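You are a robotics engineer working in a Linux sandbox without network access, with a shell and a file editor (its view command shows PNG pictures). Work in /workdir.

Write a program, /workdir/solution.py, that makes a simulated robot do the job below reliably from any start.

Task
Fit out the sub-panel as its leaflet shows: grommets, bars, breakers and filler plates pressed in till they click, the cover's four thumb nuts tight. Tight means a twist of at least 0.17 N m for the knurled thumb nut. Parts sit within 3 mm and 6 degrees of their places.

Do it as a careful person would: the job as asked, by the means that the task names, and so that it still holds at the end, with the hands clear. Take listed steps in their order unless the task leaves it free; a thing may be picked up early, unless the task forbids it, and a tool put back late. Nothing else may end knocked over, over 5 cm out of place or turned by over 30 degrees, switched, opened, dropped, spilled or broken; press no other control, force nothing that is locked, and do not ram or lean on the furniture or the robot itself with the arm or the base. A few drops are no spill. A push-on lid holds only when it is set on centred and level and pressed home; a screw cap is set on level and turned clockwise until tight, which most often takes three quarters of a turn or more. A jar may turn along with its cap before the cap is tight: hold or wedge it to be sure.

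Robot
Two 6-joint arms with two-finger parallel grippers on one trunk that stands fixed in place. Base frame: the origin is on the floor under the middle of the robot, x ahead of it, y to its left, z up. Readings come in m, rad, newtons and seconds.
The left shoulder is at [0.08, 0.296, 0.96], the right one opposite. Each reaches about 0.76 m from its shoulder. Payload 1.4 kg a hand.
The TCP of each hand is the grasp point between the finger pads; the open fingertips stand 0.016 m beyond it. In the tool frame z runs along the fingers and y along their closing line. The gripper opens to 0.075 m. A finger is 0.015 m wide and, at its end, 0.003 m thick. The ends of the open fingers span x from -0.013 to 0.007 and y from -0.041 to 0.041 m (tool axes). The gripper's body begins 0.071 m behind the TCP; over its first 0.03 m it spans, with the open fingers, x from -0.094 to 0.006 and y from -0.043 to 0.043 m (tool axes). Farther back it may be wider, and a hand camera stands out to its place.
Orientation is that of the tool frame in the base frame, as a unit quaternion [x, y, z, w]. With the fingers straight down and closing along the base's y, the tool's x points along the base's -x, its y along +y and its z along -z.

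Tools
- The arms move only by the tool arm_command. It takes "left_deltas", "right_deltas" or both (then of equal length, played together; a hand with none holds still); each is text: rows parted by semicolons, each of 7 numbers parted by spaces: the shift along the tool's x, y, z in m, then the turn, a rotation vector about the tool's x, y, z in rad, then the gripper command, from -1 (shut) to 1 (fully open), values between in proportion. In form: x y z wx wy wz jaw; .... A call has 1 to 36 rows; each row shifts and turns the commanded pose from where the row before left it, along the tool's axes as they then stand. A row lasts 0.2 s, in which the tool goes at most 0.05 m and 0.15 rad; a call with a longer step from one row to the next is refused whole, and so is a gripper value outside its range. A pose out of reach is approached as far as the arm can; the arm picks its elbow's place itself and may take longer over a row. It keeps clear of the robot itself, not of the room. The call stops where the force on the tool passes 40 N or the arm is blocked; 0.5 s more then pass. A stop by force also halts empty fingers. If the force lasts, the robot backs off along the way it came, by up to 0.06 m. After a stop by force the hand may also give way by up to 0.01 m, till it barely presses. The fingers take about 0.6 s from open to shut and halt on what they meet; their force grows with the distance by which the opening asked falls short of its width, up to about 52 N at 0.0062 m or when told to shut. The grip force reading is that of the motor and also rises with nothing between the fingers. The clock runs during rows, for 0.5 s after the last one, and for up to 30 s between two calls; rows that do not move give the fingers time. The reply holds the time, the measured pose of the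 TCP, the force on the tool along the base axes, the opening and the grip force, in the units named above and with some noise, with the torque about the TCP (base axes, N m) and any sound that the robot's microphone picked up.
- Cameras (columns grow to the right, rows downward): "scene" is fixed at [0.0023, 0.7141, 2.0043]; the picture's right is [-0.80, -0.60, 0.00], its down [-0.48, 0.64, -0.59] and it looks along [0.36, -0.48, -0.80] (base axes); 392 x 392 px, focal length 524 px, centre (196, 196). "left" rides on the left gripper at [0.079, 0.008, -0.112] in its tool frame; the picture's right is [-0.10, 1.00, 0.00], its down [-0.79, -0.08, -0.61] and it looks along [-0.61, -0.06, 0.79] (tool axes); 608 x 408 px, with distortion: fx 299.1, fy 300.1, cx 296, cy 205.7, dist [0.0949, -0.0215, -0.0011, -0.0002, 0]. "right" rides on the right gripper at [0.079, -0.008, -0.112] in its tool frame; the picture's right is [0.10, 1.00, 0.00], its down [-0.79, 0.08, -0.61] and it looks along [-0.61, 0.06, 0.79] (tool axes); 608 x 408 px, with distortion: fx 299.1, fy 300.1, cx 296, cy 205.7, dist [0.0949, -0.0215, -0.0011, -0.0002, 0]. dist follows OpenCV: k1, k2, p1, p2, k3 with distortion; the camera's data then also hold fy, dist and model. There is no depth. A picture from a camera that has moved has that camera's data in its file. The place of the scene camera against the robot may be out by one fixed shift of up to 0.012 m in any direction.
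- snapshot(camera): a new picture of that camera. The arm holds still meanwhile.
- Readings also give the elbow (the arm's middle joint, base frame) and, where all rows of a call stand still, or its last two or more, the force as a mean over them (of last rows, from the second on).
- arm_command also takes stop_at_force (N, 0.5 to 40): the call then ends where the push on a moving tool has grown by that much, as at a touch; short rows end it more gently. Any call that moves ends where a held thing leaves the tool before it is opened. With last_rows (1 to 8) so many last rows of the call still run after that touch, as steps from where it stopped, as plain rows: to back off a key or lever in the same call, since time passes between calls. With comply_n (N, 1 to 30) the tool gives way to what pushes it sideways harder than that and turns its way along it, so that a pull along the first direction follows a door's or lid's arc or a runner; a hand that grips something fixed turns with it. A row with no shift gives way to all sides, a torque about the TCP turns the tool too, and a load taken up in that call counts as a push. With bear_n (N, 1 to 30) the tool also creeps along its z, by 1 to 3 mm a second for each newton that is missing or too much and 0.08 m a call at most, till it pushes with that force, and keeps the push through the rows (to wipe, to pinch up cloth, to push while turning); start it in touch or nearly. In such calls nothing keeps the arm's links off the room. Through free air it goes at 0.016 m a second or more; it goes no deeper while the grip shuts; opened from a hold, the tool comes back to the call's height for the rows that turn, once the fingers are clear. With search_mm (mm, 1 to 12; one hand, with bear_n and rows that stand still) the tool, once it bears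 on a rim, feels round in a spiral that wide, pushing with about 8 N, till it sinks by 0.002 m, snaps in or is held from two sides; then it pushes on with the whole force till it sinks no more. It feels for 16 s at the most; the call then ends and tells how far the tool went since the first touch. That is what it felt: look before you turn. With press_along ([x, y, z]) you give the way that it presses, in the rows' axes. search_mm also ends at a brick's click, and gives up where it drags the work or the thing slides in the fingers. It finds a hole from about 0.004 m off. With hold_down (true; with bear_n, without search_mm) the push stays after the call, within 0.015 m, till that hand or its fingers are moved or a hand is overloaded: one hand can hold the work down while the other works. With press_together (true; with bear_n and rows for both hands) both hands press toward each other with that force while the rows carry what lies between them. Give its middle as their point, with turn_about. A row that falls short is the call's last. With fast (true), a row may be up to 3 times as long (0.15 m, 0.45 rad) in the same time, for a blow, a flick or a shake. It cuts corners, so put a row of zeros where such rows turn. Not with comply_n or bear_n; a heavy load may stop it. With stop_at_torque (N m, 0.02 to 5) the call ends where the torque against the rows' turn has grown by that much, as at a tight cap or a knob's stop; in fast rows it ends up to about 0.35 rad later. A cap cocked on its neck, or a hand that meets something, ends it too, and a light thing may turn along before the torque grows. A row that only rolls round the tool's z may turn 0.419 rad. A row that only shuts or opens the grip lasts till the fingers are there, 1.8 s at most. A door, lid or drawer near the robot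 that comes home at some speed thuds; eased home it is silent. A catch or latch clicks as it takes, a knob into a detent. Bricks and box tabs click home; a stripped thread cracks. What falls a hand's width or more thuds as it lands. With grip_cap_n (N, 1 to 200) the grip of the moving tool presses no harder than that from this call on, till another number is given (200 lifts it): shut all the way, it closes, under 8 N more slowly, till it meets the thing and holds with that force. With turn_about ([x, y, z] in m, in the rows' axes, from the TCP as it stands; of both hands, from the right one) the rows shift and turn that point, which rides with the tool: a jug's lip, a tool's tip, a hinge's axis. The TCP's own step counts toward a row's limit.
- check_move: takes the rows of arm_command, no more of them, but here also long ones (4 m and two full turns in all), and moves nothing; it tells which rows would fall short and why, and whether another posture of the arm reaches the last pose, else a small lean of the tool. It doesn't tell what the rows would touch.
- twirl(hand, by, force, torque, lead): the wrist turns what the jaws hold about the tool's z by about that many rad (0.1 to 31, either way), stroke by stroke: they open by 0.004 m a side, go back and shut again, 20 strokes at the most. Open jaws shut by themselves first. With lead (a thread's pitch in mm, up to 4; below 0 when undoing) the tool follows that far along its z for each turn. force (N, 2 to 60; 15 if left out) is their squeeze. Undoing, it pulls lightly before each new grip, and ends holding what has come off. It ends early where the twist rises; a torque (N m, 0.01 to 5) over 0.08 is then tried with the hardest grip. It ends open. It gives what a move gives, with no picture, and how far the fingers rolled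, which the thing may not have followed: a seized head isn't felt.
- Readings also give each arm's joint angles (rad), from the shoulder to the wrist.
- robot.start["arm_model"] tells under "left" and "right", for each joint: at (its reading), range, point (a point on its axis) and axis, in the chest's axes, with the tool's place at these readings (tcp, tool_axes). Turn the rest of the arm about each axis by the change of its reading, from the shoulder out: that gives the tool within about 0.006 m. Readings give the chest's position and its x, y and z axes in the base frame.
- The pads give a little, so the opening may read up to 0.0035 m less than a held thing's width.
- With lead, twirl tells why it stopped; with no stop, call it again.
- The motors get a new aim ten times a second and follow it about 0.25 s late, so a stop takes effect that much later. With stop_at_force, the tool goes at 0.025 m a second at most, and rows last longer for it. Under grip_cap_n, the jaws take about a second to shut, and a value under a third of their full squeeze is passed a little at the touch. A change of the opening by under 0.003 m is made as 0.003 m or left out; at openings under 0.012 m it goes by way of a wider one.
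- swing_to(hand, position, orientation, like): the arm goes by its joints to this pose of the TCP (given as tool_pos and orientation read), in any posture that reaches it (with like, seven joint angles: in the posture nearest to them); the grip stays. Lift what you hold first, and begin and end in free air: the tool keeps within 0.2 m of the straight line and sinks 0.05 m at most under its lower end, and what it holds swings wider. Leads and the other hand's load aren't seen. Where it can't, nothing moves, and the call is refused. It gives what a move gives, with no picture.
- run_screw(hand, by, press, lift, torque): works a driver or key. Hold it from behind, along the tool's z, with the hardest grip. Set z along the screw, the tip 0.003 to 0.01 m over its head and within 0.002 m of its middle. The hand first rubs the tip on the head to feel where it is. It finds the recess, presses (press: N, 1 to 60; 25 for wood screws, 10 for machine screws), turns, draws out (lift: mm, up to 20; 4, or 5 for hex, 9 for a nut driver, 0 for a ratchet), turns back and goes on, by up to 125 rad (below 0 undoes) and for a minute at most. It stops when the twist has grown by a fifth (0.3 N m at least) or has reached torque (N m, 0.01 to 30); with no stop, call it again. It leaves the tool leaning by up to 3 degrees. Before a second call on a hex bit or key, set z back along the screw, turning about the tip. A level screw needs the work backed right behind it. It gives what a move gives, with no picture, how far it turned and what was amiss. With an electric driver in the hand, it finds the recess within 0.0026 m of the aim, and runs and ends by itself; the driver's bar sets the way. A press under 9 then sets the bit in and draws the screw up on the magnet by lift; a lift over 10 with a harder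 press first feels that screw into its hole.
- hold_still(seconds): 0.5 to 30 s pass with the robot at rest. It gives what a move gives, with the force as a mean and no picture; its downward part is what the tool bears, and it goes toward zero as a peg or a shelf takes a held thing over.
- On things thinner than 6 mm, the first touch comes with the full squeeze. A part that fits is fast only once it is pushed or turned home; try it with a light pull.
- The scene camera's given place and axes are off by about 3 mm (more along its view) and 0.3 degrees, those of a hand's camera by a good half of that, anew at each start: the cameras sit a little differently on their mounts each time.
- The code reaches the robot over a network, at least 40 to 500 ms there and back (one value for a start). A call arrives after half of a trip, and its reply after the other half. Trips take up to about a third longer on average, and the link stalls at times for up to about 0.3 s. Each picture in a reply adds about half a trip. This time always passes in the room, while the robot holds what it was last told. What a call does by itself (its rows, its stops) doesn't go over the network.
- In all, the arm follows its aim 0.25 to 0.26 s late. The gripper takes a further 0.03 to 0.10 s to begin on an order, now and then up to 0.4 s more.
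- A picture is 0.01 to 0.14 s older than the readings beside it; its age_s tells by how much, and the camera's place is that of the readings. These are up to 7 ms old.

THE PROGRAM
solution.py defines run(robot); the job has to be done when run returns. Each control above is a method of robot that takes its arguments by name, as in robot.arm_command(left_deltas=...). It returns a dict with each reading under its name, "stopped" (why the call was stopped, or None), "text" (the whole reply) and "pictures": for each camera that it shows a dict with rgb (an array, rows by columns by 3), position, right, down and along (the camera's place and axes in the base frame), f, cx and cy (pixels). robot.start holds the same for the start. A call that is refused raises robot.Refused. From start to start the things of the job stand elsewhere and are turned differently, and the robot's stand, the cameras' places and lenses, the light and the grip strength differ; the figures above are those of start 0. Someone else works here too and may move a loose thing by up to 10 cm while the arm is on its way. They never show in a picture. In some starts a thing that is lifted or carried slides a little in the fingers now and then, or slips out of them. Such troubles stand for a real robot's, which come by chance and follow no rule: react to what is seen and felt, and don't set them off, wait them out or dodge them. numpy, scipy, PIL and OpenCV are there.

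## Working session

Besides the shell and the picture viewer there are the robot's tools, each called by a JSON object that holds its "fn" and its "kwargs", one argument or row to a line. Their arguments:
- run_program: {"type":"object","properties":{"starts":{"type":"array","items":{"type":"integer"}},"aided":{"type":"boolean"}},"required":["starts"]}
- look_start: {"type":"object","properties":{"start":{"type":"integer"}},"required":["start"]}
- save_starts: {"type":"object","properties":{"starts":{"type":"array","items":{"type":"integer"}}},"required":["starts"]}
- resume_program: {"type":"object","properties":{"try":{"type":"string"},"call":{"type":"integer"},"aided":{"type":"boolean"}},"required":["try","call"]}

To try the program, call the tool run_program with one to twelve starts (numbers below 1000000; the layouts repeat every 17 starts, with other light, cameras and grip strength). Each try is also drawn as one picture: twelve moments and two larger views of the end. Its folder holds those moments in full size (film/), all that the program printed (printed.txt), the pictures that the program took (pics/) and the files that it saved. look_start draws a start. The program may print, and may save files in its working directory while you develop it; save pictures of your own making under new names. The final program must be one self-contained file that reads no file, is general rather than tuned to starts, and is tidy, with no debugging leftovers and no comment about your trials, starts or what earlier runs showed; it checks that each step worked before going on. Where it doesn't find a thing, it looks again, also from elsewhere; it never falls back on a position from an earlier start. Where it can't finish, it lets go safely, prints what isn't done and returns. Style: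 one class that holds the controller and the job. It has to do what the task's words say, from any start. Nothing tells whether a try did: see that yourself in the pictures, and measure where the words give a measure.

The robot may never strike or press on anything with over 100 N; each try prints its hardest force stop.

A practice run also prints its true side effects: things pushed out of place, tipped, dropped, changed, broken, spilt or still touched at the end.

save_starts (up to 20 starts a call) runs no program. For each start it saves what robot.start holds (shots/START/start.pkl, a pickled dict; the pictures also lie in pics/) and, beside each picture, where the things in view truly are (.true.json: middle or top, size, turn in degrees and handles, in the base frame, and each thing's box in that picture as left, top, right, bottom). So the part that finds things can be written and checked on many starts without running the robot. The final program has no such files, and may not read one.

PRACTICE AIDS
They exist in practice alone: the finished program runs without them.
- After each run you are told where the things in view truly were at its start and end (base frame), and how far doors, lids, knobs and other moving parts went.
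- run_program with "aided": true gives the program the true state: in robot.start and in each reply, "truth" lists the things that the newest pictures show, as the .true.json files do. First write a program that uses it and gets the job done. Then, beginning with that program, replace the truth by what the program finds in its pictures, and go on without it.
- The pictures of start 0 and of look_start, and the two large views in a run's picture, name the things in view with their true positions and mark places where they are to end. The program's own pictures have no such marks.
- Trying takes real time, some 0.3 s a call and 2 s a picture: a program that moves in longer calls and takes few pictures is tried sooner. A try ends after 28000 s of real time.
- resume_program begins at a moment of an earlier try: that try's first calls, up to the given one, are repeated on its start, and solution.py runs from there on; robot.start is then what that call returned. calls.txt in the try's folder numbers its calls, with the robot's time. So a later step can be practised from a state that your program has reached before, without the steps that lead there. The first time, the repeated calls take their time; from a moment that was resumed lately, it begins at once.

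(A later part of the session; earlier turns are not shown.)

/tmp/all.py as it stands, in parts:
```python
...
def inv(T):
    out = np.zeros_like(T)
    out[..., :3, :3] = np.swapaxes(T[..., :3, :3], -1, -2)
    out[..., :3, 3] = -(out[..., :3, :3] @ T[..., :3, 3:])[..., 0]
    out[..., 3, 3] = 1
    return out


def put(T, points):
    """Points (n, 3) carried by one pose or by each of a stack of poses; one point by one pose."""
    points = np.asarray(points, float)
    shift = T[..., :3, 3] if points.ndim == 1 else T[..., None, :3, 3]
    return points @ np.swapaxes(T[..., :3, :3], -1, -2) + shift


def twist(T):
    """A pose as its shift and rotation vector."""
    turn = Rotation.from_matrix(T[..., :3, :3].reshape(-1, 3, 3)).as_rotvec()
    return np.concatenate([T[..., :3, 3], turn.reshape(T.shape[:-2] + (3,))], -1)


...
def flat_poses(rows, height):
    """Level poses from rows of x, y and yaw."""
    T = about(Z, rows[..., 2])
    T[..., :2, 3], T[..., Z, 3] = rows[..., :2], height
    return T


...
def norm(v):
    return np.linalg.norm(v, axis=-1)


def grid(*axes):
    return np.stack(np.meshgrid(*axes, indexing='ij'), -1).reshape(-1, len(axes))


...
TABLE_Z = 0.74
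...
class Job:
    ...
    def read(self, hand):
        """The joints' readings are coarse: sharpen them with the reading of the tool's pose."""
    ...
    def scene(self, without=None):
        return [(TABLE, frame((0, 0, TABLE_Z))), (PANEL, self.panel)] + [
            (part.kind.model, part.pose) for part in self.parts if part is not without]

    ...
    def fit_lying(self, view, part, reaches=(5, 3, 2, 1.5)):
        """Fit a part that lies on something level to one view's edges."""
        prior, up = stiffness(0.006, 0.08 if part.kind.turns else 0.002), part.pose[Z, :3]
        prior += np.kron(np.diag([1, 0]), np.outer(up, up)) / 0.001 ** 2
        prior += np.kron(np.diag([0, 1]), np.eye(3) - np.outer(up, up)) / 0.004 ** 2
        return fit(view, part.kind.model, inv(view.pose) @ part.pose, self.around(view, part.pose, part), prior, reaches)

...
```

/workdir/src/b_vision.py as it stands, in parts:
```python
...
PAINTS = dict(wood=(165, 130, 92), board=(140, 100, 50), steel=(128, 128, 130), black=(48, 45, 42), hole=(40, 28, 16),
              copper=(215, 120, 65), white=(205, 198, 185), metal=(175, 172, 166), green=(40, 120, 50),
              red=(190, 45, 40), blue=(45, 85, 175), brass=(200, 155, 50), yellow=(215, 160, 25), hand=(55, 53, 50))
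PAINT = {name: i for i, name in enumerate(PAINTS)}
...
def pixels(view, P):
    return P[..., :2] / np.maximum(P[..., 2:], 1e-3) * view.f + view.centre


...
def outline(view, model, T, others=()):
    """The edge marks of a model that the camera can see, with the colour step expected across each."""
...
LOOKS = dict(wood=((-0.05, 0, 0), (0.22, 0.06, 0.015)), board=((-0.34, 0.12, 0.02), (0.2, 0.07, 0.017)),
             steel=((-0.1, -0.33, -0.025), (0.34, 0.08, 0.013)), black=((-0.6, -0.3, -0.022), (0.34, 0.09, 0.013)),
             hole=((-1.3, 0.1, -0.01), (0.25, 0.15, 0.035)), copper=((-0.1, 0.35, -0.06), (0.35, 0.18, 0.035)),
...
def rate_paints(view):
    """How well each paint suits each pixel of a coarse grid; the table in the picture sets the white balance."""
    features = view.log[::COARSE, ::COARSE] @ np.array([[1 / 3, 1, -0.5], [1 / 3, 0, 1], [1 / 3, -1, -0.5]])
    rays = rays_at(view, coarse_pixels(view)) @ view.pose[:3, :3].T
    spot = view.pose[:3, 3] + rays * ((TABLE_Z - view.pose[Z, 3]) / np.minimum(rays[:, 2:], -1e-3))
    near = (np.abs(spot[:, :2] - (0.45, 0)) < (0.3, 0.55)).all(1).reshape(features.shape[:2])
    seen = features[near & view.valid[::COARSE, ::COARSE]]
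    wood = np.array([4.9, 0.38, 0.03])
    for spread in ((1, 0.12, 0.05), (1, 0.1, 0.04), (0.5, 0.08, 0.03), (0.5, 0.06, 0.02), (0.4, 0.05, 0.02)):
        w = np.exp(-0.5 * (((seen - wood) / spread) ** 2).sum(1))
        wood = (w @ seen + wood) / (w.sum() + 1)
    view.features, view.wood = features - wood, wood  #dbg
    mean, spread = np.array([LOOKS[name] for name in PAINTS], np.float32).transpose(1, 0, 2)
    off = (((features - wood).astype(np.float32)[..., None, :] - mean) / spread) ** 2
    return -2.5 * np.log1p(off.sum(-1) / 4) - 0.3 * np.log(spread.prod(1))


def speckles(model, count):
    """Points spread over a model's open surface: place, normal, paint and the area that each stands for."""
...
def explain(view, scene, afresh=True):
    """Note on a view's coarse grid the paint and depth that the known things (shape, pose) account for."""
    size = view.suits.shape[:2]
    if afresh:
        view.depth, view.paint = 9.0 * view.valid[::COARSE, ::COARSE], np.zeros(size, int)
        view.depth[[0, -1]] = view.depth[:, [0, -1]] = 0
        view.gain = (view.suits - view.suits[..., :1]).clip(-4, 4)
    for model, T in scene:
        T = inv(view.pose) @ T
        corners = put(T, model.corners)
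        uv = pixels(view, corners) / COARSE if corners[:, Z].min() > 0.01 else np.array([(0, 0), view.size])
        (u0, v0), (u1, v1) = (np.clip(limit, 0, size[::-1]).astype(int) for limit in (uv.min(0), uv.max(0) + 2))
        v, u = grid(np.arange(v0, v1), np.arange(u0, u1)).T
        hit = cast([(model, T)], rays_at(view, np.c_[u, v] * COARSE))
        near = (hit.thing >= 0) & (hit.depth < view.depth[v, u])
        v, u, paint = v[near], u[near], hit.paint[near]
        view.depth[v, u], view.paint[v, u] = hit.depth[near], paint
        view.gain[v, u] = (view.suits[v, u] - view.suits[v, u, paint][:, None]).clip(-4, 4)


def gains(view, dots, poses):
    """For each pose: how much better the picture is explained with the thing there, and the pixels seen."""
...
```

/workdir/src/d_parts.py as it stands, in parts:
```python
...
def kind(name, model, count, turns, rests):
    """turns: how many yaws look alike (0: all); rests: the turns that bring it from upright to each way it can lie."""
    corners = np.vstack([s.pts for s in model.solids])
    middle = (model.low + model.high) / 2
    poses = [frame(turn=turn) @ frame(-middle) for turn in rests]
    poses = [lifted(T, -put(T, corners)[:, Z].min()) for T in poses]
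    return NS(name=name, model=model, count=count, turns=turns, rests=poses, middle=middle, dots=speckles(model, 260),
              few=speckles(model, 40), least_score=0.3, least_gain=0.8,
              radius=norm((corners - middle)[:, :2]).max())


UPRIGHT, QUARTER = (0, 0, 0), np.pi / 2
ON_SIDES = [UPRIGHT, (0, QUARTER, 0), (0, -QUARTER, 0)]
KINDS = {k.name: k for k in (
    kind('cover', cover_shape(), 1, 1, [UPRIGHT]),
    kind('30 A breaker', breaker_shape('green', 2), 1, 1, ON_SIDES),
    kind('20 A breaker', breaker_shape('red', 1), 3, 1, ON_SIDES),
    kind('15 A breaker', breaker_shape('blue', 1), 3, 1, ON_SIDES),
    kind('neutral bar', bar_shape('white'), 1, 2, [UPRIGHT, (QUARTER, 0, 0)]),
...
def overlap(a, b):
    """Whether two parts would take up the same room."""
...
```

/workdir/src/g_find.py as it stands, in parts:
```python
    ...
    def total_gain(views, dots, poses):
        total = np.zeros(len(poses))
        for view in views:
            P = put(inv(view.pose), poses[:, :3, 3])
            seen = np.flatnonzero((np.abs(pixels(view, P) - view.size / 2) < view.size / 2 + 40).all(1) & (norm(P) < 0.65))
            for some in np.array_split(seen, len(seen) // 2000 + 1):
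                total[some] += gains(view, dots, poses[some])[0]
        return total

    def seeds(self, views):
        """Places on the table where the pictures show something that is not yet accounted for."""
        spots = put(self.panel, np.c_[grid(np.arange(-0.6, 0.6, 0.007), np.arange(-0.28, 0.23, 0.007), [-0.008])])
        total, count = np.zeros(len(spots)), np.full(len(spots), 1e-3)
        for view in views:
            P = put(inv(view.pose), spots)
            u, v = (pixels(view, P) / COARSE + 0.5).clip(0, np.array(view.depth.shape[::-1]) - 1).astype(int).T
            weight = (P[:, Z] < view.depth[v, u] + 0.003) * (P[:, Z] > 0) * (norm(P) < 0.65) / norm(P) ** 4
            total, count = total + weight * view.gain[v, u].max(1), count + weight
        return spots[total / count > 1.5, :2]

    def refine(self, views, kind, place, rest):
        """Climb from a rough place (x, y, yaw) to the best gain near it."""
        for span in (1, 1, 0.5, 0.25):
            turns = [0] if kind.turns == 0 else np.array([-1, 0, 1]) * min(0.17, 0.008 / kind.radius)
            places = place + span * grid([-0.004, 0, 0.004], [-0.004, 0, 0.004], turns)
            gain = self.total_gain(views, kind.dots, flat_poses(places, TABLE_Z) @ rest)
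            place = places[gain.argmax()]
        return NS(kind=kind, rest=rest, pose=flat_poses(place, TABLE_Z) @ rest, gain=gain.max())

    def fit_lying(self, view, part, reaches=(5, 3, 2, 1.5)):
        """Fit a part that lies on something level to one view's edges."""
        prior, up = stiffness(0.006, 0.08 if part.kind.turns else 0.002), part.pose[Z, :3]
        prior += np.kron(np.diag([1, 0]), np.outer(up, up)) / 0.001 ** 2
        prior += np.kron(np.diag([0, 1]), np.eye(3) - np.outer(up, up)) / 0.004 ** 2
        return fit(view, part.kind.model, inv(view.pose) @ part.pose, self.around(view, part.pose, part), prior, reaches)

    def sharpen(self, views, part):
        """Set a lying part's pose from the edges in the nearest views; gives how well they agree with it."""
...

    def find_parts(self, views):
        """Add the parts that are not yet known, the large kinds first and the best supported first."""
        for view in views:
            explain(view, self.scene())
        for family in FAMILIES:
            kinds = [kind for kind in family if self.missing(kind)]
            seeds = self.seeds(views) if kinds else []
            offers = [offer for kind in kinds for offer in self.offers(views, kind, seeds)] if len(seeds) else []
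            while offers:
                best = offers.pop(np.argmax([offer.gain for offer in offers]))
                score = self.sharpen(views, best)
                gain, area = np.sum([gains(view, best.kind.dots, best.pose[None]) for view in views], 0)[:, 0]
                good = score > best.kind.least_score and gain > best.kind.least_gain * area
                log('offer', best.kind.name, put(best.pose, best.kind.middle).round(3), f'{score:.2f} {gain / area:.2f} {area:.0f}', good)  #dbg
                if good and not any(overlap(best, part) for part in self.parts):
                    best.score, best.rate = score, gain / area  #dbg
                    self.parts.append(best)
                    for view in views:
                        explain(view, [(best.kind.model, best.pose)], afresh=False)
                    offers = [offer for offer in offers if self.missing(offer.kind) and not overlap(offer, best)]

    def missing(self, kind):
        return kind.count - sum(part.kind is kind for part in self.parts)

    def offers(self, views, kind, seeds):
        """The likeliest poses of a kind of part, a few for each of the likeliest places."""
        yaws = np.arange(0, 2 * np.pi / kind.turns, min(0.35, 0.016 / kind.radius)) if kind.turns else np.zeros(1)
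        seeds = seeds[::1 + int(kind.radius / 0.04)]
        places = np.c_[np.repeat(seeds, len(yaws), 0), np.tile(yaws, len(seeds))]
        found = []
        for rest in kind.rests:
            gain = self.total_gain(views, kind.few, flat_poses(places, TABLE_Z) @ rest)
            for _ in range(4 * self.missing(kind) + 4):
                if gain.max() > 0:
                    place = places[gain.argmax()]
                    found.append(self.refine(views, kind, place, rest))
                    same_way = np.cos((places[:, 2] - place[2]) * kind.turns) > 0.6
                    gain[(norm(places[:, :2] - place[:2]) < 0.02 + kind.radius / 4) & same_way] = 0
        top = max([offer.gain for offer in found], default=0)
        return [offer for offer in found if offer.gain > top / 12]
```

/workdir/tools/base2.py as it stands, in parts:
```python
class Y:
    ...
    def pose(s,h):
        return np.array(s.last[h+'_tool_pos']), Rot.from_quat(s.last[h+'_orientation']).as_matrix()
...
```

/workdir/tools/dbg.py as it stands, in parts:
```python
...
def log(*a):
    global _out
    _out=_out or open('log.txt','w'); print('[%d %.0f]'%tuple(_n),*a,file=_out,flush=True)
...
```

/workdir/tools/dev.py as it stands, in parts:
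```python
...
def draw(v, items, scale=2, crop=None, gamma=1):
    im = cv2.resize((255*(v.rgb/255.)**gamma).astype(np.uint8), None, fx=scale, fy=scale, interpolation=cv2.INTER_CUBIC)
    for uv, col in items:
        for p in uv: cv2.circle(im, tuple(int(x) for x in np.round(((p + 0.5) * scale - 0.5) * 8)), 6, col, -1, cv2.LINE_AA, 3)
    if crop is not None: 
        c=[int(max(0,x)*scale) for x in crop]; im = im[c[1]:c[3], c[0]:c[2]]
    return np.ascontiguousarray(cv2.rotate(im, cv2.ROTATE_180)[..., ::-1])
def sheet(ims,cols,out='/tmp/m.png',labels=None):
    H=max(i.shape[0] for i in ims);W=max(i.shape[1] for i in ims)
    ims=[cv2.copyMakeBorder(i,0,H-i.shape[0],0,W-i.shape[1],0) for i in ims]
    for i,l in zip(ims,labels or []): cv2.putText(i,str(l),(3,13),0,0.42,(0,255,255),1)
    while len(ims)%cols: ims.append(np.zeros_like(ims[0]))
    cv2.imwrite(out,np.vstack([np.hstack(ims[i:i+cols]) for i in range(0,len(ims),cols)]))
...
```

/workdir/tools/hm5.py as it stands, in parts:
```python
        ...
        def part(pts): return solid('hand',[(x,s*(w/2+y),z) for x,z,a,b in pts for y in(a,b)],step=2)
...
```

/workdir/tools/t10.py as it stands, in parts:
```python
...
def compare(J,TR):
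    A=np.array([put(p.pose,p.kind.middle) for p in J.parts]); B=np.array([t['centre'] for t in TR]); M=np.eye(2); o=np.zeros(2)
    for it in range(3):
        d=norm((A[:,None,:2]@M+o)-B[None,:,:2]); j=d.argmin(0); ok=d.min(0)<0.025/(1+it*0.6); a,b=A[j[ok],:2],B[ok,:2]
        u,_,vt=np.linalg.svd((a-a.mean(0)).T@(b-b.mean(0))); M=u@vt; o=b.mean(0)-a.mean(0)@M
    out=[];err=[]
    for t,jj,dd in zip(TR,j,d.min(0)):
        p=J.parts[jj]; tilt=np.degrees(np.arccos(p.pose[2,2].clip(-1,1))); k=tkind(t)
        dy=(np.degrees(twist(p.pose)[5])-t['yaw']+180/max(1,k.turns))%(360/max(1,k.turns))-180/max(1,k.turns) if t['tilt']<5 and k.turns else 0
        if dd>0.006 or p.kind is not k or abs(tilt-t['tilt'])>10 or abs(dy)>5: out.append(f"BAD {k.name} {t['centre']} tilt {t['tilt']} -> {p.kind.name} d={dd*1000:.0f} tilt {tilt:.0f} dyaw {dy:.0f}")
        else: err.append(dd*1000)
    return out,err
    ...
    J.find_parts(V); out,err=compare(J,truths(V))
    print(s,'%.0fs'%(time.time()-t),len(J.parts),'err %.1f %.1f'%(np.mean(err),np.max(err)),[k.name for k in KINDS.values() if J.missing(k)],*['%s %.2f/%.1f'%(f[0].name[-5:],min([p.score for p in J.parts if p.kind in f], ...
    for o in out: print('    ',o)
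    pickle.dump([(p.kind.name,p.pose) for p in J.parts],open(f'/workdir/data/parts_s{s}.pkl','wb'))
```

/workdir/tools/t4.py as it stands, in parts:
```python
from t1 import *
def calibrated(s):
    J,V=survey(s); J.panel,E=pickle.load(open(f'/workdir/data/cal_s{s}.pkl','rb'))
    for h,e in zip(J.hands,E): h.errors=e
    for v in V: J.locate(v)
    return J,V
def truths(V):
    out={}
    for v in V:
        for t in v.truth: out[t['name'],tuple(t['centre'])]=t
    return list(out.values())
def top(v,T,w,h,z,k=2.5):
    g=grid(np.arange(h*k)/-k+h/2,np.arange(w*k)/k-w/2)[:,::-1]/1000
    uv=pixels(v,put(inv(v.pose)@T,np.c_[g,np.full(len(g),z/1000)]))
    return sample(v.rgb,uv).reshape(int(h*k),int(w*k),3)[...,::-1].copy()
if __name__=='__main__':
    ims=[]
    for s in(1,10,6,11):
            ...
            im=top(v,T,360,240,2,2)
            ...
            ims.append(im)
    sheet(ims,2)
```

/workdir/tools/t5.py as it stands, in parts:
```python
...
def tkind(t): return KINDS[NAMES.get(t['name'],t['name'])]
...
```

```bash
cd /workdir && python3 - <<'E'
s=open('/workdir/src/g_find.py').read()
s=s.replace("""        seeds = seeds[::1 + int(kind.radius / 0.04)]
""","""        seeds = np.unique(np.round(seeds / kind.step), axis=0) * kind.step
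""")
s=s.replace("min(0.35, 0.016 / kind.radius))","min(0.35, 2 * kind.step / kind.radius))")
s=s.replace("""        for span in (1, 1, 0.5, 0.25):
            turns = [0] if kind.turns == 0 else np.array([-1, 0, 1]) * min(0.17, 0.008 / kind.radius)
            places = place + span * grid([-0.004, 0, 0.004], [-0.004, 0, 0.004], turns)
""","""        steps = grid((0, -0.5, 0.5), (0, -0.5, 0.5), np.array([0, -1, 1]) / kind.radius if kind.turns else [0])
        for span in (1, 1, 0.5, 0.5, 0.25):
            places = place + span * kind.step * steps
""")
s=s.replace("""reaches=(5, 3, 2, 1.5)):
        \"\"\"Fit a part that""","""reaches=(7, 5, 3, 2, 1.5)):
        \"\"\"Fit a part that""")
open('/workdir/src/g_find.py','w').write(s)
s=open('/workdir/src/d_parts.py').read()
a=s.index("    return NS(name=name"); b=s.index("UPRIGHT, QUARTER")
s=s[:a]+'''    radius = norm((corners - middle)[:, :2]).max()
    return NS(name=name, model=model, count=count, turns=turns, rests=poses, middle=middle, radius=radius,
              step=max(0.007, radius / 10), dots=speckles(model, 60 + 5000 * radius), few=speckles(model, 1200 * radius),
              least_score=0.3, least_gain=0.8)


'''+s[b:]
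open('/workdir/src/d_parts.py','w').write(s)
E
cd tools; export OMP_NUM_THREADS=1 OPENBLAS_NUM_THREADS=1; sed -i 's/for o in out: print/for o in out[:4]: print/' t10.py; (python3 t10.py 'range(0,17,2)' >/tmp/a & python3 t10.py 'range(1,17,2)' > /tmp/b; wait); cat /tmp/a /tmp/b
```

```text
0 10s 16 err 1.2 1.9 ['20 A breaker', 'grommet'] cover 0.49/3.6 eaker 0.32/1.5 l bar 0.46/2.0 plate 0.63/2.5 ommet 0.65/1.7
     BAD grommet [0.719, 0.04, 0.75] tilt 0 -> 15 A breaker d=199 tilt 90 dyaw 0
     BAD neutral bar [0.448, 0.191, 0.748] tilt 90 -> neutral bar d=2 tilt 0 dyaw 0
     BAD ground bar [0.44, 0.324, 0.751] tilt 0 -> ground bar d=1 tilt 90 dyaw -19
     BAD 20 A breaker [0.617, 0.151, 0.752] tilt 90 -> 15 A breaker d=69 tilt 90 dyaw 0
2 9s 15 err 1.7 2.7 ['20 A breaker', 'filler plate'] cover 0.57/2.2 eaker 0.32/2.5 l bar 0.37/3.3 plate 0.65/2.6 ommet 0.37/1.1
     BAD 20 A breaker [0.549, 0.107, 0.777] tilt 0 -> 15 A breaker d=139 tilt 0 dyaw 30
     BAD 15 A breaker [0.552, 0.16, 0.777] tilt 0 -> 15 A breaker d=90 tilt 90 dyaw -36
     BAD 20 A breaker [0.607, 0.357, 0.752] tilt 90 -> thumb nut d=94 tilt 0 dyaw 0
     BAD 20 A breaker [0.443, 0.217, 0.752] tilt 90 -> 15 A breaker d=12 tilt 90 dyaw 0
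4 9s 12 err 1.2 2.1 ['20 A breaker', '15 A breaker', 'filler plate'] cover 0.55/3.3 eaker 0.44/2.6 l bar 0.71/2.4 plate 0.00/0.0 ommet 0.73/1.8
     BAD 20 A breaker [0.605, 0.374, 0.777] tilt 0 -> 15 A breaker d=75 tilt 90 dyaw 26
     BAD 15 A breaker [0.531, 0.197, 0.752] tilt 90 -> neutral bar d=99 tilt 90 dyaw 0
     BAD 20 A breaker [0.49, 0.26, 0.777] tilt 0 -> neutral bar d=89 tilt 90 dyaw 130
     BAD filler plate [0.337, 0.211, 0.749] tilt 0 -> neutral bar d=97 tilt 90 dyaw 22
6 9s 12 err 1.1 2.4 ['20 A breaker', '15 A breaker', 'filler plate'] cover 0.64/3.6 eaker 0.34/2.5 l bar 0.72/2.9 plate 0.00/0.0 ommet 0.31/0.9
     BAD grommet [0.32, 0.493, 0.75] tilt 0 -> ground bar d=104 tilt 90 dyaw 0
     BAD 20 A breaker [0.506, 0.194, 0.777] tilt 0 -> grommet d=57 tilt 0 dyaw 121
     BAD 15 A breaker [0.482, 0.257, 0.777] tilt 0 -> grommet d=41 tilt 0 dyaw 95
     BAD 15 A breaker [0.527, 0.34, 0.752] tilt 90 -> grommet d=92 tilt 0 dyaw 0
8 7s 18 err 1.0 1.6 ['15 A breaker'] cover 0.52/3.5 eaker 0.34/2.1 l bar 0.71/2.9 plate 0.68/3.0 ommet 0.71/1.3
     BAD 15 A breaker [0.601, 0.233, 0.752] tilt 90 -> 15 A breaker d=122 tilt 90 dyaw 0
     BAD 15 A breaker [0.477, 0.178, 0.777] tilt 0 -> 15 A breaker d=1 tilt 0 dyaw -179
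10 9s 16 err 1.4 2.3 ['20 A breaker', 'neutral bar', 'filler plate'] cover 0.56/3.4 eaker 0.30/1.8 l bar 0.39/2.0 plate 0.70/2.8 ommet 0.68/1.5
     BAD neutral bar [0.315, 0.467, 0.748] tilt 90 -> ground bar d=116 tilt 90 dyaw 0
     BAD ground bar [0.355, 0.354, 0.751] tilt 0 -> ground bar d=4 tilt 90 dyaw -22
     BAD 20 A breaker [0.287, 0.356, 0.752] tilt 90 -> ground bar d=66 tilt 90 dyaw 0
     BAD 15 A breaker [0.387, 0.189, 0.777] tilt 0 -> 20 A breaker d=2 tilt 0 dyaw 0
12 12s 14 err 1.5 3.2 ['20 A breaker', 'filler plate', 'grommet'] cover 0.58/3.0 eaker 0.32/2.8 l bar 0.63/3.0 plate 0.64/3.2 ommet 0.35/2.3
     BAD grommet [0.332, -0.034, 0.75] tilt 0 -> thumb nut d=51 tilt 0 dyaw 0
     BAD grommet [0.338, -0.258, 0.75] tilt 0 -> thumb nut d=112 tilt 0 dyaw 0
     BAD 20 A breaker [0.597, 0.061, 0.777] tilt 0 -> 15 A breaker d=101 tilt 90 dyaw 105
     BAD 20 A breaker [0.572, 0.293, 0.752] tilt 90 -> thumb nut d=25 tilt 0 dyaw 0
14 15s 5 err 0.8 1.5 ['20 A breaker', '15 A breaker', 'ground bar', 'filler plate', 'grommet', 'thumb nut'] cover 0.43/3.5 eaker 0.46/2.8 l bar 0.59/3.1 plate 0.36/3.5 ommet 0.73/3.4
     BAD grommet [0.414, 0.157, 0.75] tilt 0 -> filler plate d=68 tilt 0 dyaw 0
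     BAD grommet [0.326, 0.067, 0.75] tilt 0 -> neutral bar d=94 tilt 90 dyaw 0
     BAD grommet [0.306, -0.33, 0.75] tilt 0 -> cover d=190 tilt 0 dyaw 0
     BAD ground bar [0.263, 0.281, 0.751] tilt 0 -> filler plate d=130 tilt 0 dyaw -72
16 11s 13 err 1.4 2.7 ['20 A breaker', '15 A breaker', 'filler plate'] cover 0.46/3.5 eaker 0.31/2.7 l bar 0.66/3.5 plate 0.00/0.0 ommet 0.37/1.2
     BAD 20 A breaker [0.553, 0.207, 0.777] tilt 0 -> 15 A breaker d=98 tilt 90 dyaw -6
     BAD 15 A breaker [0.317, 0.512, 0.752] tilt 90 -> 30 A breaker d=123 tilt 90 dyaw 0
     BAD 20 A breaker [0.447, 0.285, 0.752] tilt 90 -> 15 A breaker d=109 tilt 90 dyaw 0
     BAD 15 A breaker [0.257, 0.356, 0.752] tilt 90 -> neutral bar d=97 tilt 90 dyaw 0
1 10s 11 err 1.4 3.7 ['20 A breaker', '15 A breaker', 'ground bar', 'filler plate', 'grommet'] cover 0.54/3.2 eaker 0.30/2.2 l bar 0.32/2.5 plate 0.73/3.1 ommet 0.35/1.5
     BAD grommet [0.438, 0.075, 0.75] tilt 0 -> filler plate d=77 tilt 0 dyaw 0
     BAD grommet [0.438, 0.021, 0.75] tilt 0 -> thumb nut d=97 tilt 0 dyaw 0
     BAD ground bar [0.423, 0.309, 0.748] tilt 90 -> thumb nut d=79 tilt 0 dyaw 0
     BAD 20 A breaker [0.705, 0.142, 0.752] tilt 90 -> 20 A breaker d=143 tilt 90 dyaw 0
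3 15s 9 err 5.3 5.8 ['30 A breaker', '20 A breaker', '15 A breaker', 'neutral bar', 'filler plate', 'grommet', 'thumb nut'] cover 0.48/1.5 eaker 0.31/1.2 l bar 0.62/1.7 plate 0.00/0.0 ommet 0.31/1.2
     BAD grommet [0.32, -0.252, 0.75] tilt 0 -> thumb nut d=8 tilt 0 dyaw 0
     BAD neutral bar [0.309, 0.313, 0.748] tilt 90 -> thumb nut d=10 tilt 0 dyaw 0
     BAD ground bar [0.398, 0.297, 0.748] tilt 90 -> ground bar d=9 tilt 90 dyaw 0
     BAD 20 A breaker [0.609, -0.038, 0.777] tilt 0 -> 15 A breaker d=181 tilt 90 dyaw -153
5 10s 13 err 1.4 2.2 ['20 A breaker', '15 A breaker', 'ground bar', 'filler plate'] cover 0.55/3.7 eaker 0.48/3.0 l bar 0.67/3.4 plate 0.61/3.1 ommet 0.31/1.1
     BAD ground bar [0.588, 0.311, 0.748] tilt 90 -> 30 A breaker d=95 tilt 90 dyaw 0
     BAD 20 A breaker [0.65, 0.232, 0.752] tilt 90 -> 30 A breaker d=151 tilt 90 dyaw 0
     BAD 15 A breaker [0.657, 0.317, 0.752] tilt 90 -> 30 A breaker d=162 tilt 90 dyaw 0
     BAD 20 A breaker [0.378, 0.344, 0.752] tilt 90 -> grommet d=96 tilt 0 dyaw 0
7 8s 15 err 1.4 3.0 ['20 A breaker', '15 A breaker', 'filler plate'] cover 0.53/3.6 eaker 0.56/2.3 l bar 0.66/2.3 plate 0.66/2.9 ommet 0.63/2.6
     BAD 20 A breaker [0.634, 0.135, 0.752] tilt 90 -> 20 A breaker d=140 tilt 90 dyaw 0
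     BAD 20 A breaker [0.668, 0.048, 0.777] tilt 0 -> 15 A breaker d=219 tilt 0 dyaw 92
     BAD 15 A breaker [0.63, 0.214, 0.752] tilt 90 -> 20 A breaker d=107 tilt 90 dyaw 0
9 9s 14 err 1.2 2.9 ['20 A breaker', 'ground bar', 'filler plate', 'grommet', 'thumb nut'] cover 0.33/3.0 eaker 0.56/2.2 l bar 0.32/3.3 plate 0.65/3.6 ommet 0.65/0.9
     BAD cover [0.501, -0.384, 0.751] tilt 0 -> cover d=29 tilt 0 dyaw -1
     BAD ground bar [0.445, 0.465, 0.748] tilt 90 -> 15 A breaker d=91 tilt 90 dyaw 0
     BAD 20 A breaker [0.654, 0.197, 0.752] tilt 90 -> 20 A breaker d=111 tilt 90 dyaw 0
     BAD 15 A breaker [0.648, 0.308, 0.752] tilt 90 -> 20 A breaker d=1 tilt 90 dyaw 0
11 9s 16 err 1.0 2.2 ['20 A breaker', '15 A breaker', 'grommet'] cover 0.55/3.6 eaker 0.42/1.9 l bar 0.46/2.2 plate 0.34/2.8 ommet 0.76/2.0
     BAD grommet [0.464, 0.303, 0.75] tilt 0 -> 15 A breaker d=64 tilt 90 dyaw 0
     BAD neutral bar [0.563, 0.516, 0.748] tilt 90 -> neutral bar d=1 tilt 0 dyaw 0
     BAD 20 A breaker [0.579, 0.233, 0.777] tilt 0 -> 15 A breaker d=133 tilt 90 dyaw 111
     BAD 15 A breaker [0.583, 0.297, 0.777] tilt 0 -> 15 A breaker d=112 tilt 0 dyaw -77
13 11s 14 err 1.2 2.6 ['20 A breaker', 'ground bar', 'filler plate', 'grommet'] cover 0.63/3.6 eaker 0.38/2.7 l bar 0.39/3.3 plate 0.76/2.9 ommet 0.64/2.4
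     BAD grommet [0.28, 0.361, 0.75] tilt 0 -> thumb nut d=108 tilt 0 dyaw 0
     BAD ground bar [0.28, 0.184, 0.748] tilt 90 -> thumb nut d=97 tilt 0 dyaw 0
     BAD 20 A breaker [0.598, 0.15, 0.752] tilt 90 -> 15 A breaker d=143 tilt 90 dyaw 0
     BAD 20 A breaker [0.619, 0.325, 0.753] tilt 90 -> 15 A breaker d=95 tilt 90 dyaw 0
15 15s 10 err 1.1 2.1 ['20 A breaker', '15 A breaker', 'neutral bar', 'ground bar', 'filler plate', 'grommet'] cover 0.58/3.3 eaker 0.53/1.6 l bar 0.00/0.0 plate 0.00/0.0 ommet 0.64/2.2
     BAD neutral bar [0.305, 0.282, 0.751] tilt 0 -> 15 A breaker d=86 tilt 90 dyaw -59
     BAD ground bar [0.412, 0.486, 0.748] tilt 90 -> 30 A breaker d=120 tilt 0 dyaw 0
     BAD 20 A breaker [0.509, 0.263, 0.777] tilt 0 -> 20 A breaker d=96 tilt 90 dyaw -155
     BAD 15 A breaker [0.525, 0.357, 0.752] tilt 90 -> 20 A breaker d=1 tilt 90 dyaw 0
```

```bash
cd /workdir/tools; export OMP_NUM_THREADS=1 OPENBLAS_NUM_THREADS=1; python3 - <<'E'
from t5 import *
ims=[];COL=np.array(list(PAINTS.values()),np.uint8)
for s,i in((14,2),(3,4),(4,4),(15,2)):
    J,V=calibrated(s); v=V[i]; v.suits=rate_paints(v); explain(v,J.scene())
    ims.append(draw(v,[],1)); im=COL[v.suits.argmax(-1)]; im[v.depth==0]=0
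    ims.append(np.ascontiguousarray(cv2.resize(im,None,fx=2,fy=2,interpolation=0)[::-1,::-1,::-1]))
    g=v.gain; im=np.stack([g[...,PAINT['black']],g[...,PAINT['white']],np.maximum(g[...,PAINT['red']],g[...,PAINT['blue']])],-1); im=((im.clip(0,4))*63).astype(np.uint8); im[v.depth==0]=0
    ims.append(np.ascontiguousarray(cv2.resize(im,None,fx=2,fy=2,interpolation=0)[::-1,::-1]))
sheet(ims,3)
E
```

```text
(no output)
```

View /tmp/m.png

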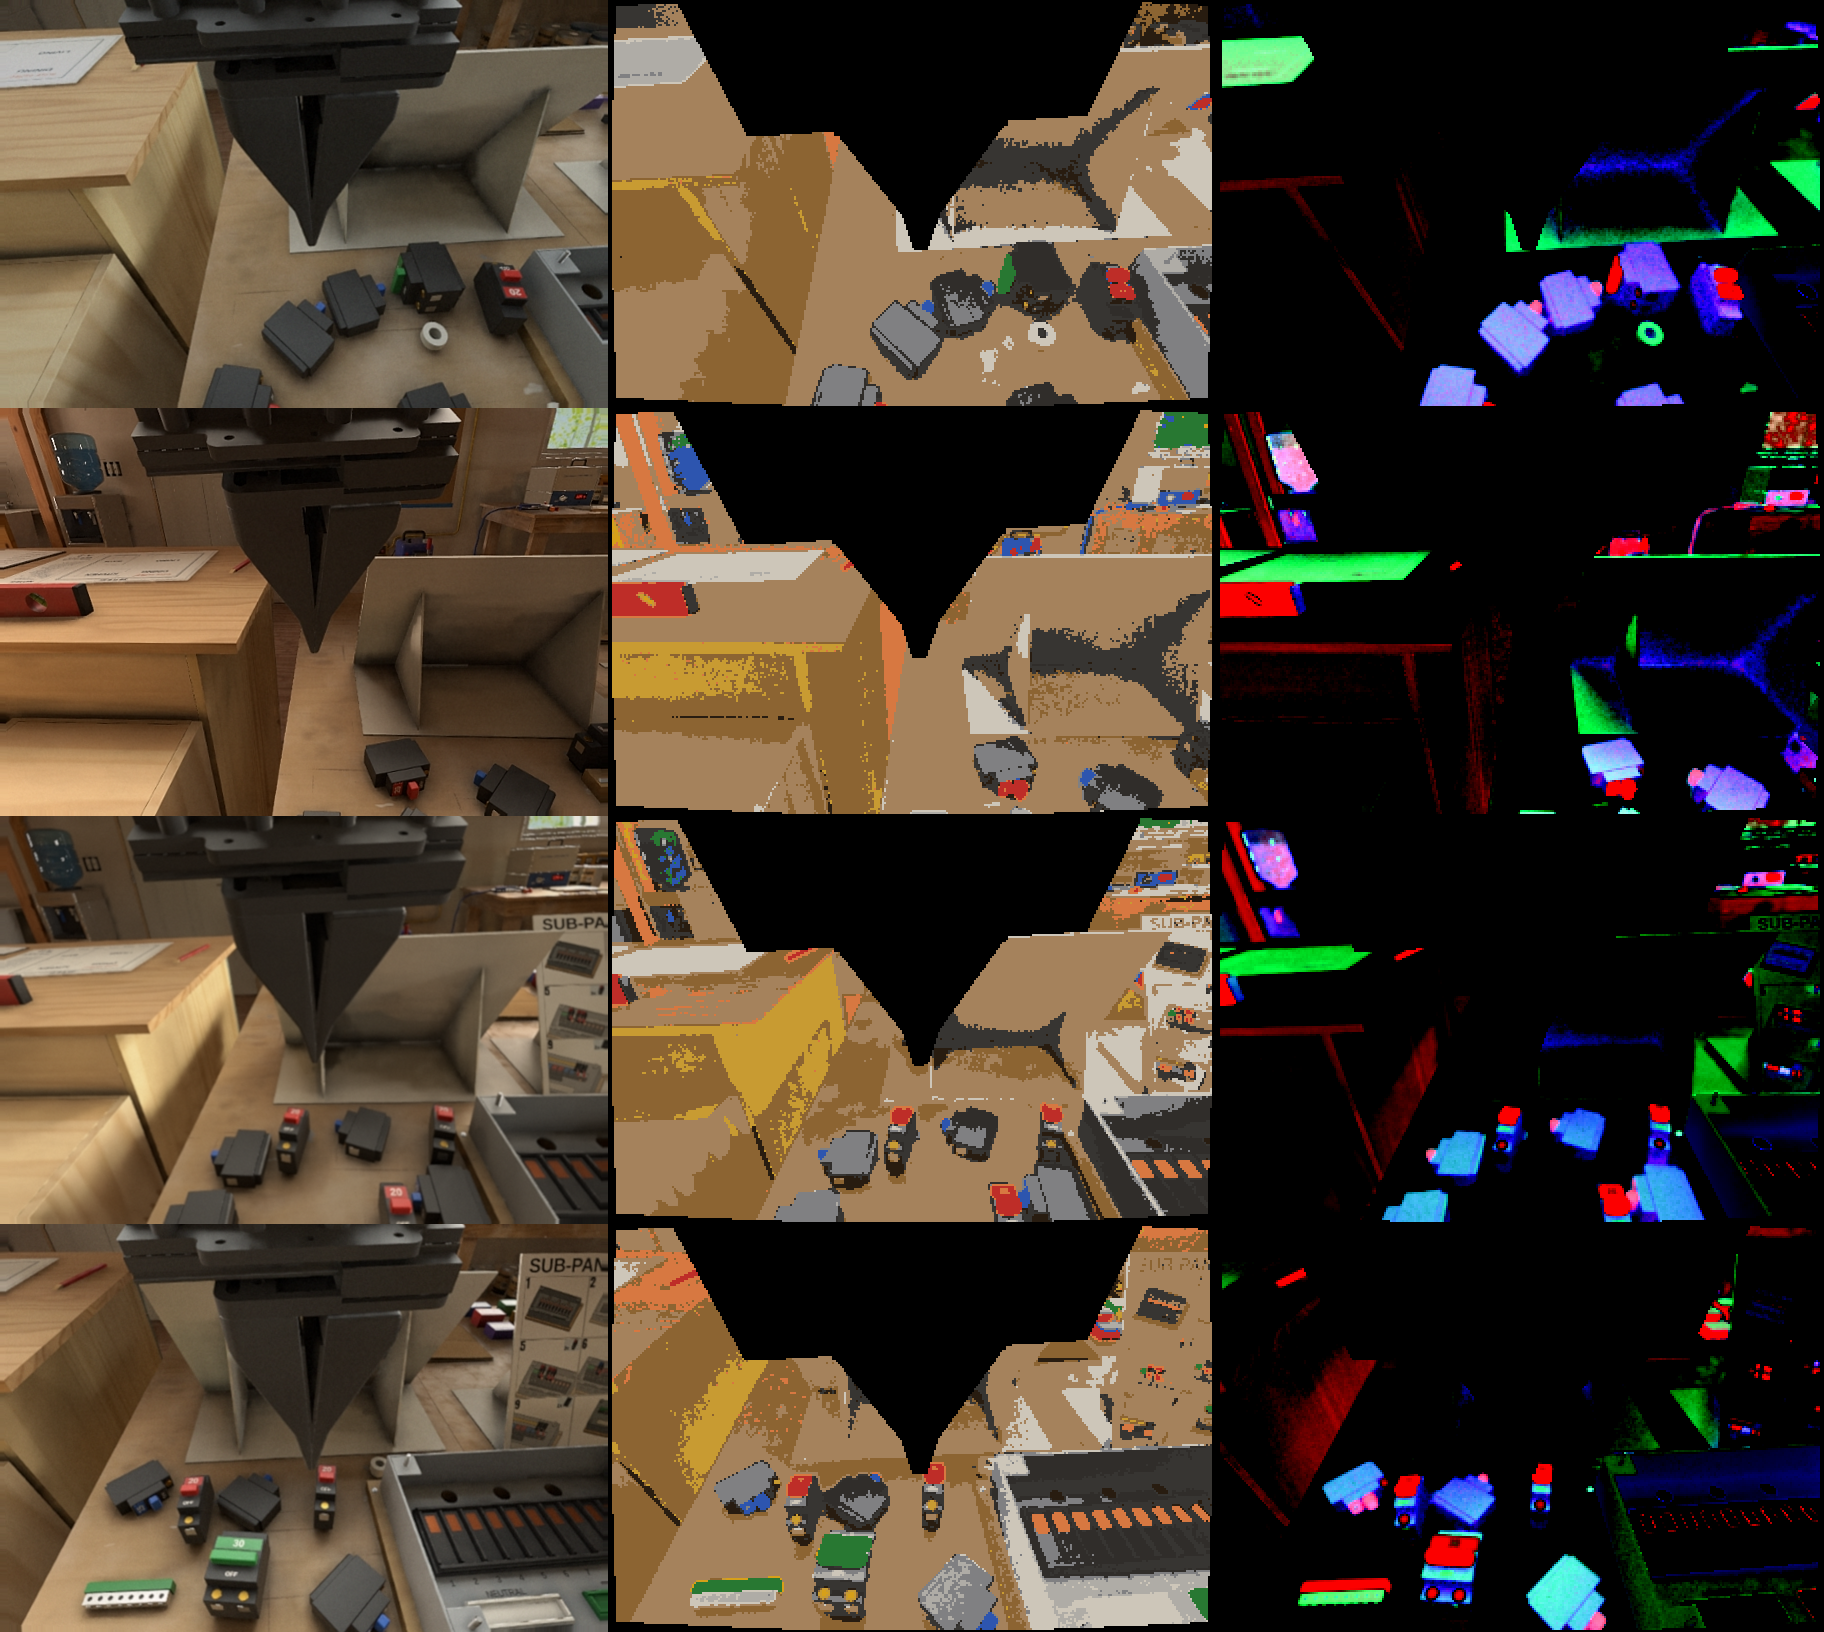

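```bash
cd /workdir && python3 - <<'E'
s=open('/workdir/src/b_vision.py').read()
s=s.replace("    return -2.5 * np.log1p(off.sum(-1) / 4) - 0.3 * np.log(spread.prod(1))","""    suits = -2.5 * np.log1p(off.sum(-1) / 4) - 0.3 * np.log(spread.prod(1))
    return np.maximum(suits - suits.max(-1, keepdims=True), -4)""")
s=s.replace("view.gain = (view.suits - view.suits[..., :1]).clip(-4, 4)","view.gain = view.suits - view.suits[..., :1]")
s=s.replace("view.gain[v, u] = (view.suits[v, u] - view.suits[v, u, paint][:, None]).clip(-4, 4)","view.gain[v, u] = view.suits[v, u] - view.suits[v, u, paint][:, None]")
s=s.replace("black=((-0.6, -0.3, -0.022), (0.34, 0.09, 0.013))","black=((-0.55, -0.32, -0.022), (0.42, 0.1, 0.013))")
open('/workdir/src/b_vision.py','w').write(s)
s=open('/workdir/src/g_find.py').read()
a=s.index("    def find_parts")
s=s[:a]+'''    def find_parts(self, views):
        """Add the parts that are not yet known. The best offer is checked ever more closely till it is taken or dropped."""
        for view in views:
            explain(view, self.scene())
        for family in (['cover'], list(KINDS)[1:]):
            seeds = self.seeds(views)
            offers = [offer for name in family if self.missing(KINDS[name]) and len(seeds)
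                      for offer in self.offers(views, KINDS[name], seeds)]
            while offers:
                best = offers.pop(np.argmax([offer.merit for offer in offers]))
                if best.stage == 0:
                    self.refine(views, best)
                elif best.stage == 1:
                    best.score = self.sharpen(views, best)
                    best.merit = self.total_gain(views, best.kind.dots, best.pose[None])[0] * min(1, best.score / 0.7) ** 2
                else:
                    log('found', best.kind.name, put(best.pose, best.kind.middle).round(3), f'{best.score:.2f} {best.merit:.0f}')  #dbg
                    self.parts.append(best)
                    for view in views:
                        explain(view, [(best.kind.model, best.pose)], afresh=False)
                    offers = [offer for offer in offers if self.missing(offer.kind) and not overlap(offer, best)]
                    continue
                best.stage += 1
                twin = any(o.kind is best.kind and o.stage >= best.stage and norm(twist(inv(o.pose) @ best.pose) * (1, 1, 1, 0.03, 0.03, 0.03)) < 0.003 for o in offers)
                if best.merit > 0 and best.score > 0.35 and not twin and not any(overlap(best, part) for part in self.parts):
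                    offers.append(best)

    def missing(self, kind):
        return kind.count - sum(part.kind is kind for part in self.parts)

    def offers(self, views, kind, seeds):
        """Rough poses of a kind of part that suit the pictures better than those next to them."""
        yaws = np.arange(0, 2 * np.pi / kind.turns, min(0.35, 2 * kind.step / kind.radius)) if kind.turns else np.zeros(1)
        seeds = np.unique(np.round(seeds / kind.step), axis=0) * kind.step
        places = np.c_[np.repeat(seeds, len(yaws), 0), np.tile(yaws, len(seeds))]
        found = []
        for rest in kind.rests:
            poses = flat_poses(places, TABLE_Z) @ rest
            gain = self.total_gain(views, kind.few, poses)
            while gain.max() > 0 and len(found) < 400:
                i = gain.argmax()
                found.append(NS(kind=kind, rest=rest, pose=poses[i], merit=1.4 * gain[i], stage=0, score=1))
                same_way = np.cos((places[:, 2] - places[i, 2]) * kind.turns) > 0.7
                gain[(norm(places[:, :2] - places[i, :2]) < 2.5 * kind.step) & same_way] = 0
        return found
'''
a=s.index("    def refine"); b=s.index("    def fit_lying")
s=s[:a]+'''    def refine(self, views, offer):
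        """Climb from a rough pose on the table to the best gain near it."""
        kind, place = offer.kind, twist(offer.pose @ inv(offer.rest))[[0, 1, 5]]
        steps = grid((0, -0.5, 0.5), (0, -0.5, 0.5), np.array([0, -1, 1]) / kind.radius if kind.turns else [0])
        for span in (1, 1, 0.5, 0.5, 0.25):
            places = place + span * kind.step * steps
            gain = self.total_gain(views, kind.dots, flat_poses(places, TABLE_Z) @ offer.rest)
            place = places[gain.argmax()]
        offer.pose, offer.merit = flat_poses(place, TABLE_Z) @ offer.rest, gain.max()

'''+s[b:]
s=s.replace("                total[some] += gains(view, dots, poses[some])[0]","""                gain, area = gains(view, dots, poses[some])
                total[some] += gain - 0.7 * area""")
s=s.replace("total / count > 1.5","total / count > 1.0")
open('/workdir/src/g_find.py','w').write(s)
s=open('/workdir/tools/t10.py').read()
s=s.replace("'%s %.2f/%.1f'","'%s %.2f/%.0f'").replace("p.rate","p.merit")
s=s.replace("""-> {p.kind.name} d={dd*1000:.0f} tilt {tilt:.0f} dyaw {dy:.0f}")""","""-> "+(f"{p.kind.name} d={dd*1000:.0f} tilt {tilt:.0f} dyaw {dy:.0f} sc {p.score:.2f}" if dd<0.02 else 'none'))""")
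open('/workdir/tools/t10.py','w').write(s)
E
cd tools; export OMP_NUM_THREADS=1 OPENBLAS_NUM_THREADS=1; (python3 t10.py 'range(0,17,2)' >/tmp/a & python3 t10.py 'range(1,17,2)' > /tmp/b; wait); cat /tmp/a /tmp/b
```

```text
Still running in the background as job /tmp/bash_jobs.1000/7a7144bc78a7 (pid 3514).
```

```bash
cat /tmp/a /tmp/b; ps aux | grep t10 | head -3
```

```text
0 75s 14 err 1.1 2.7 ['20 A breaker', '15 A breaker', 'grommet'] cover 0.49/130108 eaker 0.58/10069 l bar 0.61/4471 plate 0.63/6453 ommet 0.64/1796
     BAD grommet [0.719, 0.04, 0.75] tilt 0 -> none
     BAD neutral bar [0.448, 0.191, 0.748] tilt 90 -> neutral bar d=1 tilt 0 dyaw 0 sc 0.61
     BAD 20 A breaker [0.617, 0.151, 0.752] tilt 90 -> none
     BAD 15 A breaker [0.733, 0.221, 0.752] tilt 90 -> none
2 54s 17 err 1.8 5.4 ['20 A breaker', 'thumb nut'] cover 0.57/76515 eaker 0.37/2995 l bar 0.47/10320 plate 0.64/6190 ommet 0.59/1486
     BAD neutral bar [0.345, 0.133, 0.748] tilt 90 -> neutral bar d=3 tilt 0 dyaw 0 sc 0.47
     BAD 20 A breaker [0.443, 0.217, 0.752] tilt 90 -> none
     BAD thumb nut [0.588, -0.331, 0.747] tilt 0 -> none
4 53s 18 err 1.3 2.7 ['15 A breaker'] cover 0.55/144219 eaker 0.37/1471 l bar 0.71/8602 plate 0.65/5274 ommet 0.73/1898
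     BAD 15 A breaker [0.531, 0.197, 0.752] tilt 90 -> none
     BAD 20 A breaker [0.606, 0.179, 0.777] tilt 0 -> 20 A breaker d=3 tilt 0 dyaw -179 sc 0.37
6 67s 17 err 1.3 2.9 ['20 A breaker', '15 A breaker'] cover 0.64/192806 eaker 0.42/6681 l bar 0.72/11785 plate 0.65/5456 ommet 0.74/1462
     BAD 15 A breaker [0.527, 0.34, 0.752] tilt 90 -> none
     BAD 20 A breaker [0.529, 0.443, 0.752] tilt 90 -> none
8 38s 19 err 1.1 1.7 [] cover 0.52/135097 eaker 0.38/9574 l bar 0.70/12199 plate 0.68/7424 ommet 0.71/1158
10 53s 18 err 1.1 2.5 ['15 A breaker'] cover 0.56/137246 eaker 0.37/6101 l bar 0.48/2532 plate 0.54/3604 ommet 0.68/1366
     BAD neutral bar [0.315, 0.467, 0.748] tilt 90 -> neutral bar d=2 tilt 0 dyaw 0 sc 0.48
     BAD 15 A breaker [0.478, 0.192, 0.752] tilt 90 -> none
     BAD filler plate [0.61, 0.195, 0.749] tilt 0 -> filler plate d=3 tilt 0 dyaw -7 sc 0.54
12 50s 18 err 1.3 3.9 ['grommet'] cover 0.58/114338 eaker 0.47/5927 l bar 0.63/10687 plate 0.62/3396 ommet 0.59/33
     BAD grommet [0.338, -0.258, 0.75] tilt 0 -> none
14 113s 13 err 1.5 3.0 ['30 A breaker', '20 A breaker', '15 A breaker'] cover 0.43/52356 eaker 0.63/18166 l bar 0.40/5783 plate 0.35/3635 ommet 0.72/1717
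     BAD neutral bar [0.231, 0.077, 0.748] tilt 90 -> neutral bar d=1 tilt 0 dyaw 0 sc 0.40
     BAD 15 A breaker [0.197, 0.268, 0.752] tilt 90 -> none
     BAD 15 A breaker [0.467, 0.235, 0.752] tilt 90 -> none
     BAD 20 A breaker [0.355, 0.37, 0.752] tilt 90 -> none
16 48s 17 err 0.9 1.6 ['15 A breaker'] cover 0.46/113476 eaker 0.47/1530 l bar 0.66/14568 plate 0.56/4362 ommet 0.55/1411
     BAD 20 A breaker [0.553, 0.207, 0.777] tilt 0 -> 15 A breaker d=2 tilt 0 dyaw 3 sc 0.47
     BAD 15 A breaker [0.552, 0.304, 0.752] tilt 90 -> 20 A breaker d=0 tilt 90 dyaw 0 sc 0.60
     BAD 15 A breaker [0.317, 0.512, 0.752] tilt 90 -> none
     BAD 15 A breaker [0.257, 0.356, 0.752] tilt 90 -> none
agent     3643  0.0  0.0   4320  2672 ?        S    01:19   0:00 grep t10
```

```bash
pkill -f t10.py; cd /workdir/tools; export OMP_NUM_THREADS=1 OPENBLAS_NUM_THREADS=1; cat > t11.py <<'E'
from t5 import *
ims=[];lab=[]
for s,c in eval(sys.argv[1]):
    J,V=calibrated(s); t=min(truths(V),key=lambda t:norm(np.array(t['centre'][:2])-c)); k=tkind(t)
    for v in V: v.suits=rate_paints(v); explain(v,J.scene())
    seeds=grid(c[0]+np.arange(-.02,.021,.007),c[1]+np.arange(-.02,.021,.007)); O=J.offers(V,k,seeds); O=sorted(O,key=lambda o:-o.merit)[:4]
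    for o in O:
        m0=o.merit; J.refine(V,o); P0=o.pose.copy(); sc=J.sharpen(V,o); g,a=np.sum([gains(v,k.dots,o.pose[None]) for v in V],0)[:,0]
        print(s,k.name,'rest',[r is o.rest for r in k.rests].index(True),'%.0f %.0f'%(m0,o.merit),'score %.2f'%sc,'rate %.2f'%(g/a),put(o.pose,k.middle).round(3))
    o=max(O,key=lambda o:o.merit); mid=put(o.pose,k.middle); n=0
    for v in sorted(V,key=lambda v:norm(v.pose[:3,3]-mid)):
        f=J.fit_lying(v,o)
        if f and n<3 and f.count>len(k.model.marks)/14:
            uv=pixels(v,put(f.T,k.middle)); m=outline(v,k.model,f.T); n+=1
            ims.append(draw(v,[(f.marks.uv[f.good>0.5],(0,255,0)),(f.marks.uv[f.good<=0.5],(255,0,0))],3,(uv[0]-50,uv[1]-50,uv[0]+50,uv[1]+50))); lab.append('%d %.2f'%(s,f.score))
sheet(ims,6,labels=lab)
E
python3 t11.py '[(0,(.617,.151)),(6,(.527,.34)),(14,(.355,.37)),(16,(.257,.356))]'
```

```text
0 20 A breaker rest 2 30701 18356 score 0.59 rate 3.06 [0.608 0.144 0.752]
0 20 A breaker rest 2 28593 17490 score 0.17 rate 2.96 [0.63  0.18  0.752]
0 20 A breaker rest 2 28237 15298 score 0.30 rate 2.71 [0.617 0.139 0.752]
0 20 A breaker rest 2 27908 17472 score 0.20 rate 2.71 [0.607 0.172 0.752]
6 15 A breaker rest 2 36817 19432 score 0.20 rate 2.36 [0.523 0.341 0.752]
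6 15 A breaker rest 2 36746 20401 score 0.27 rate 2.43 [0.537 0.335 0.752]
6 15 A breaker rest 2 36281 22419 score 0.73 rate 2.71 [0.532 0.347 0.752]
6 15 A breaker rest 2 34432 18407 score 0.24 rate 2.33 [0.522 0.339 0.752]
14 20 A breaker rest 2 48633 27270 score 0.69 rate 2.99 [0.347 0.366 0.752]
14 20 A breaker rest 2 44669 26360 score 0.20 rate 2.58 [0.355 0.375 0.752]
14 20 A breaker rest 2 44525 24540 score 0.20 rate 2.49 [0.347 0.367 0.752]
14 20 A breaker rest 2 39850 25752 score 0.20 rate 2.44 [0.359 0.375 0.752]
16 15 A breaker rest 2 46340 24283 score 0.24 rate 3.22 [0.242 0.374 0.752]
16 15 A breaker rest 2 43220 24013 score 0.19 rate 2.99 [0.239 0.359 0.752]
16 15 A breaker rest 2 41892 27800 score 0.56 rate 3.48 [0.244 0.357 0.752]
16 15 A breaker rest 2 40802 23712 score 0.21 rate 3.05 [0.234 0.367 0.752]
```

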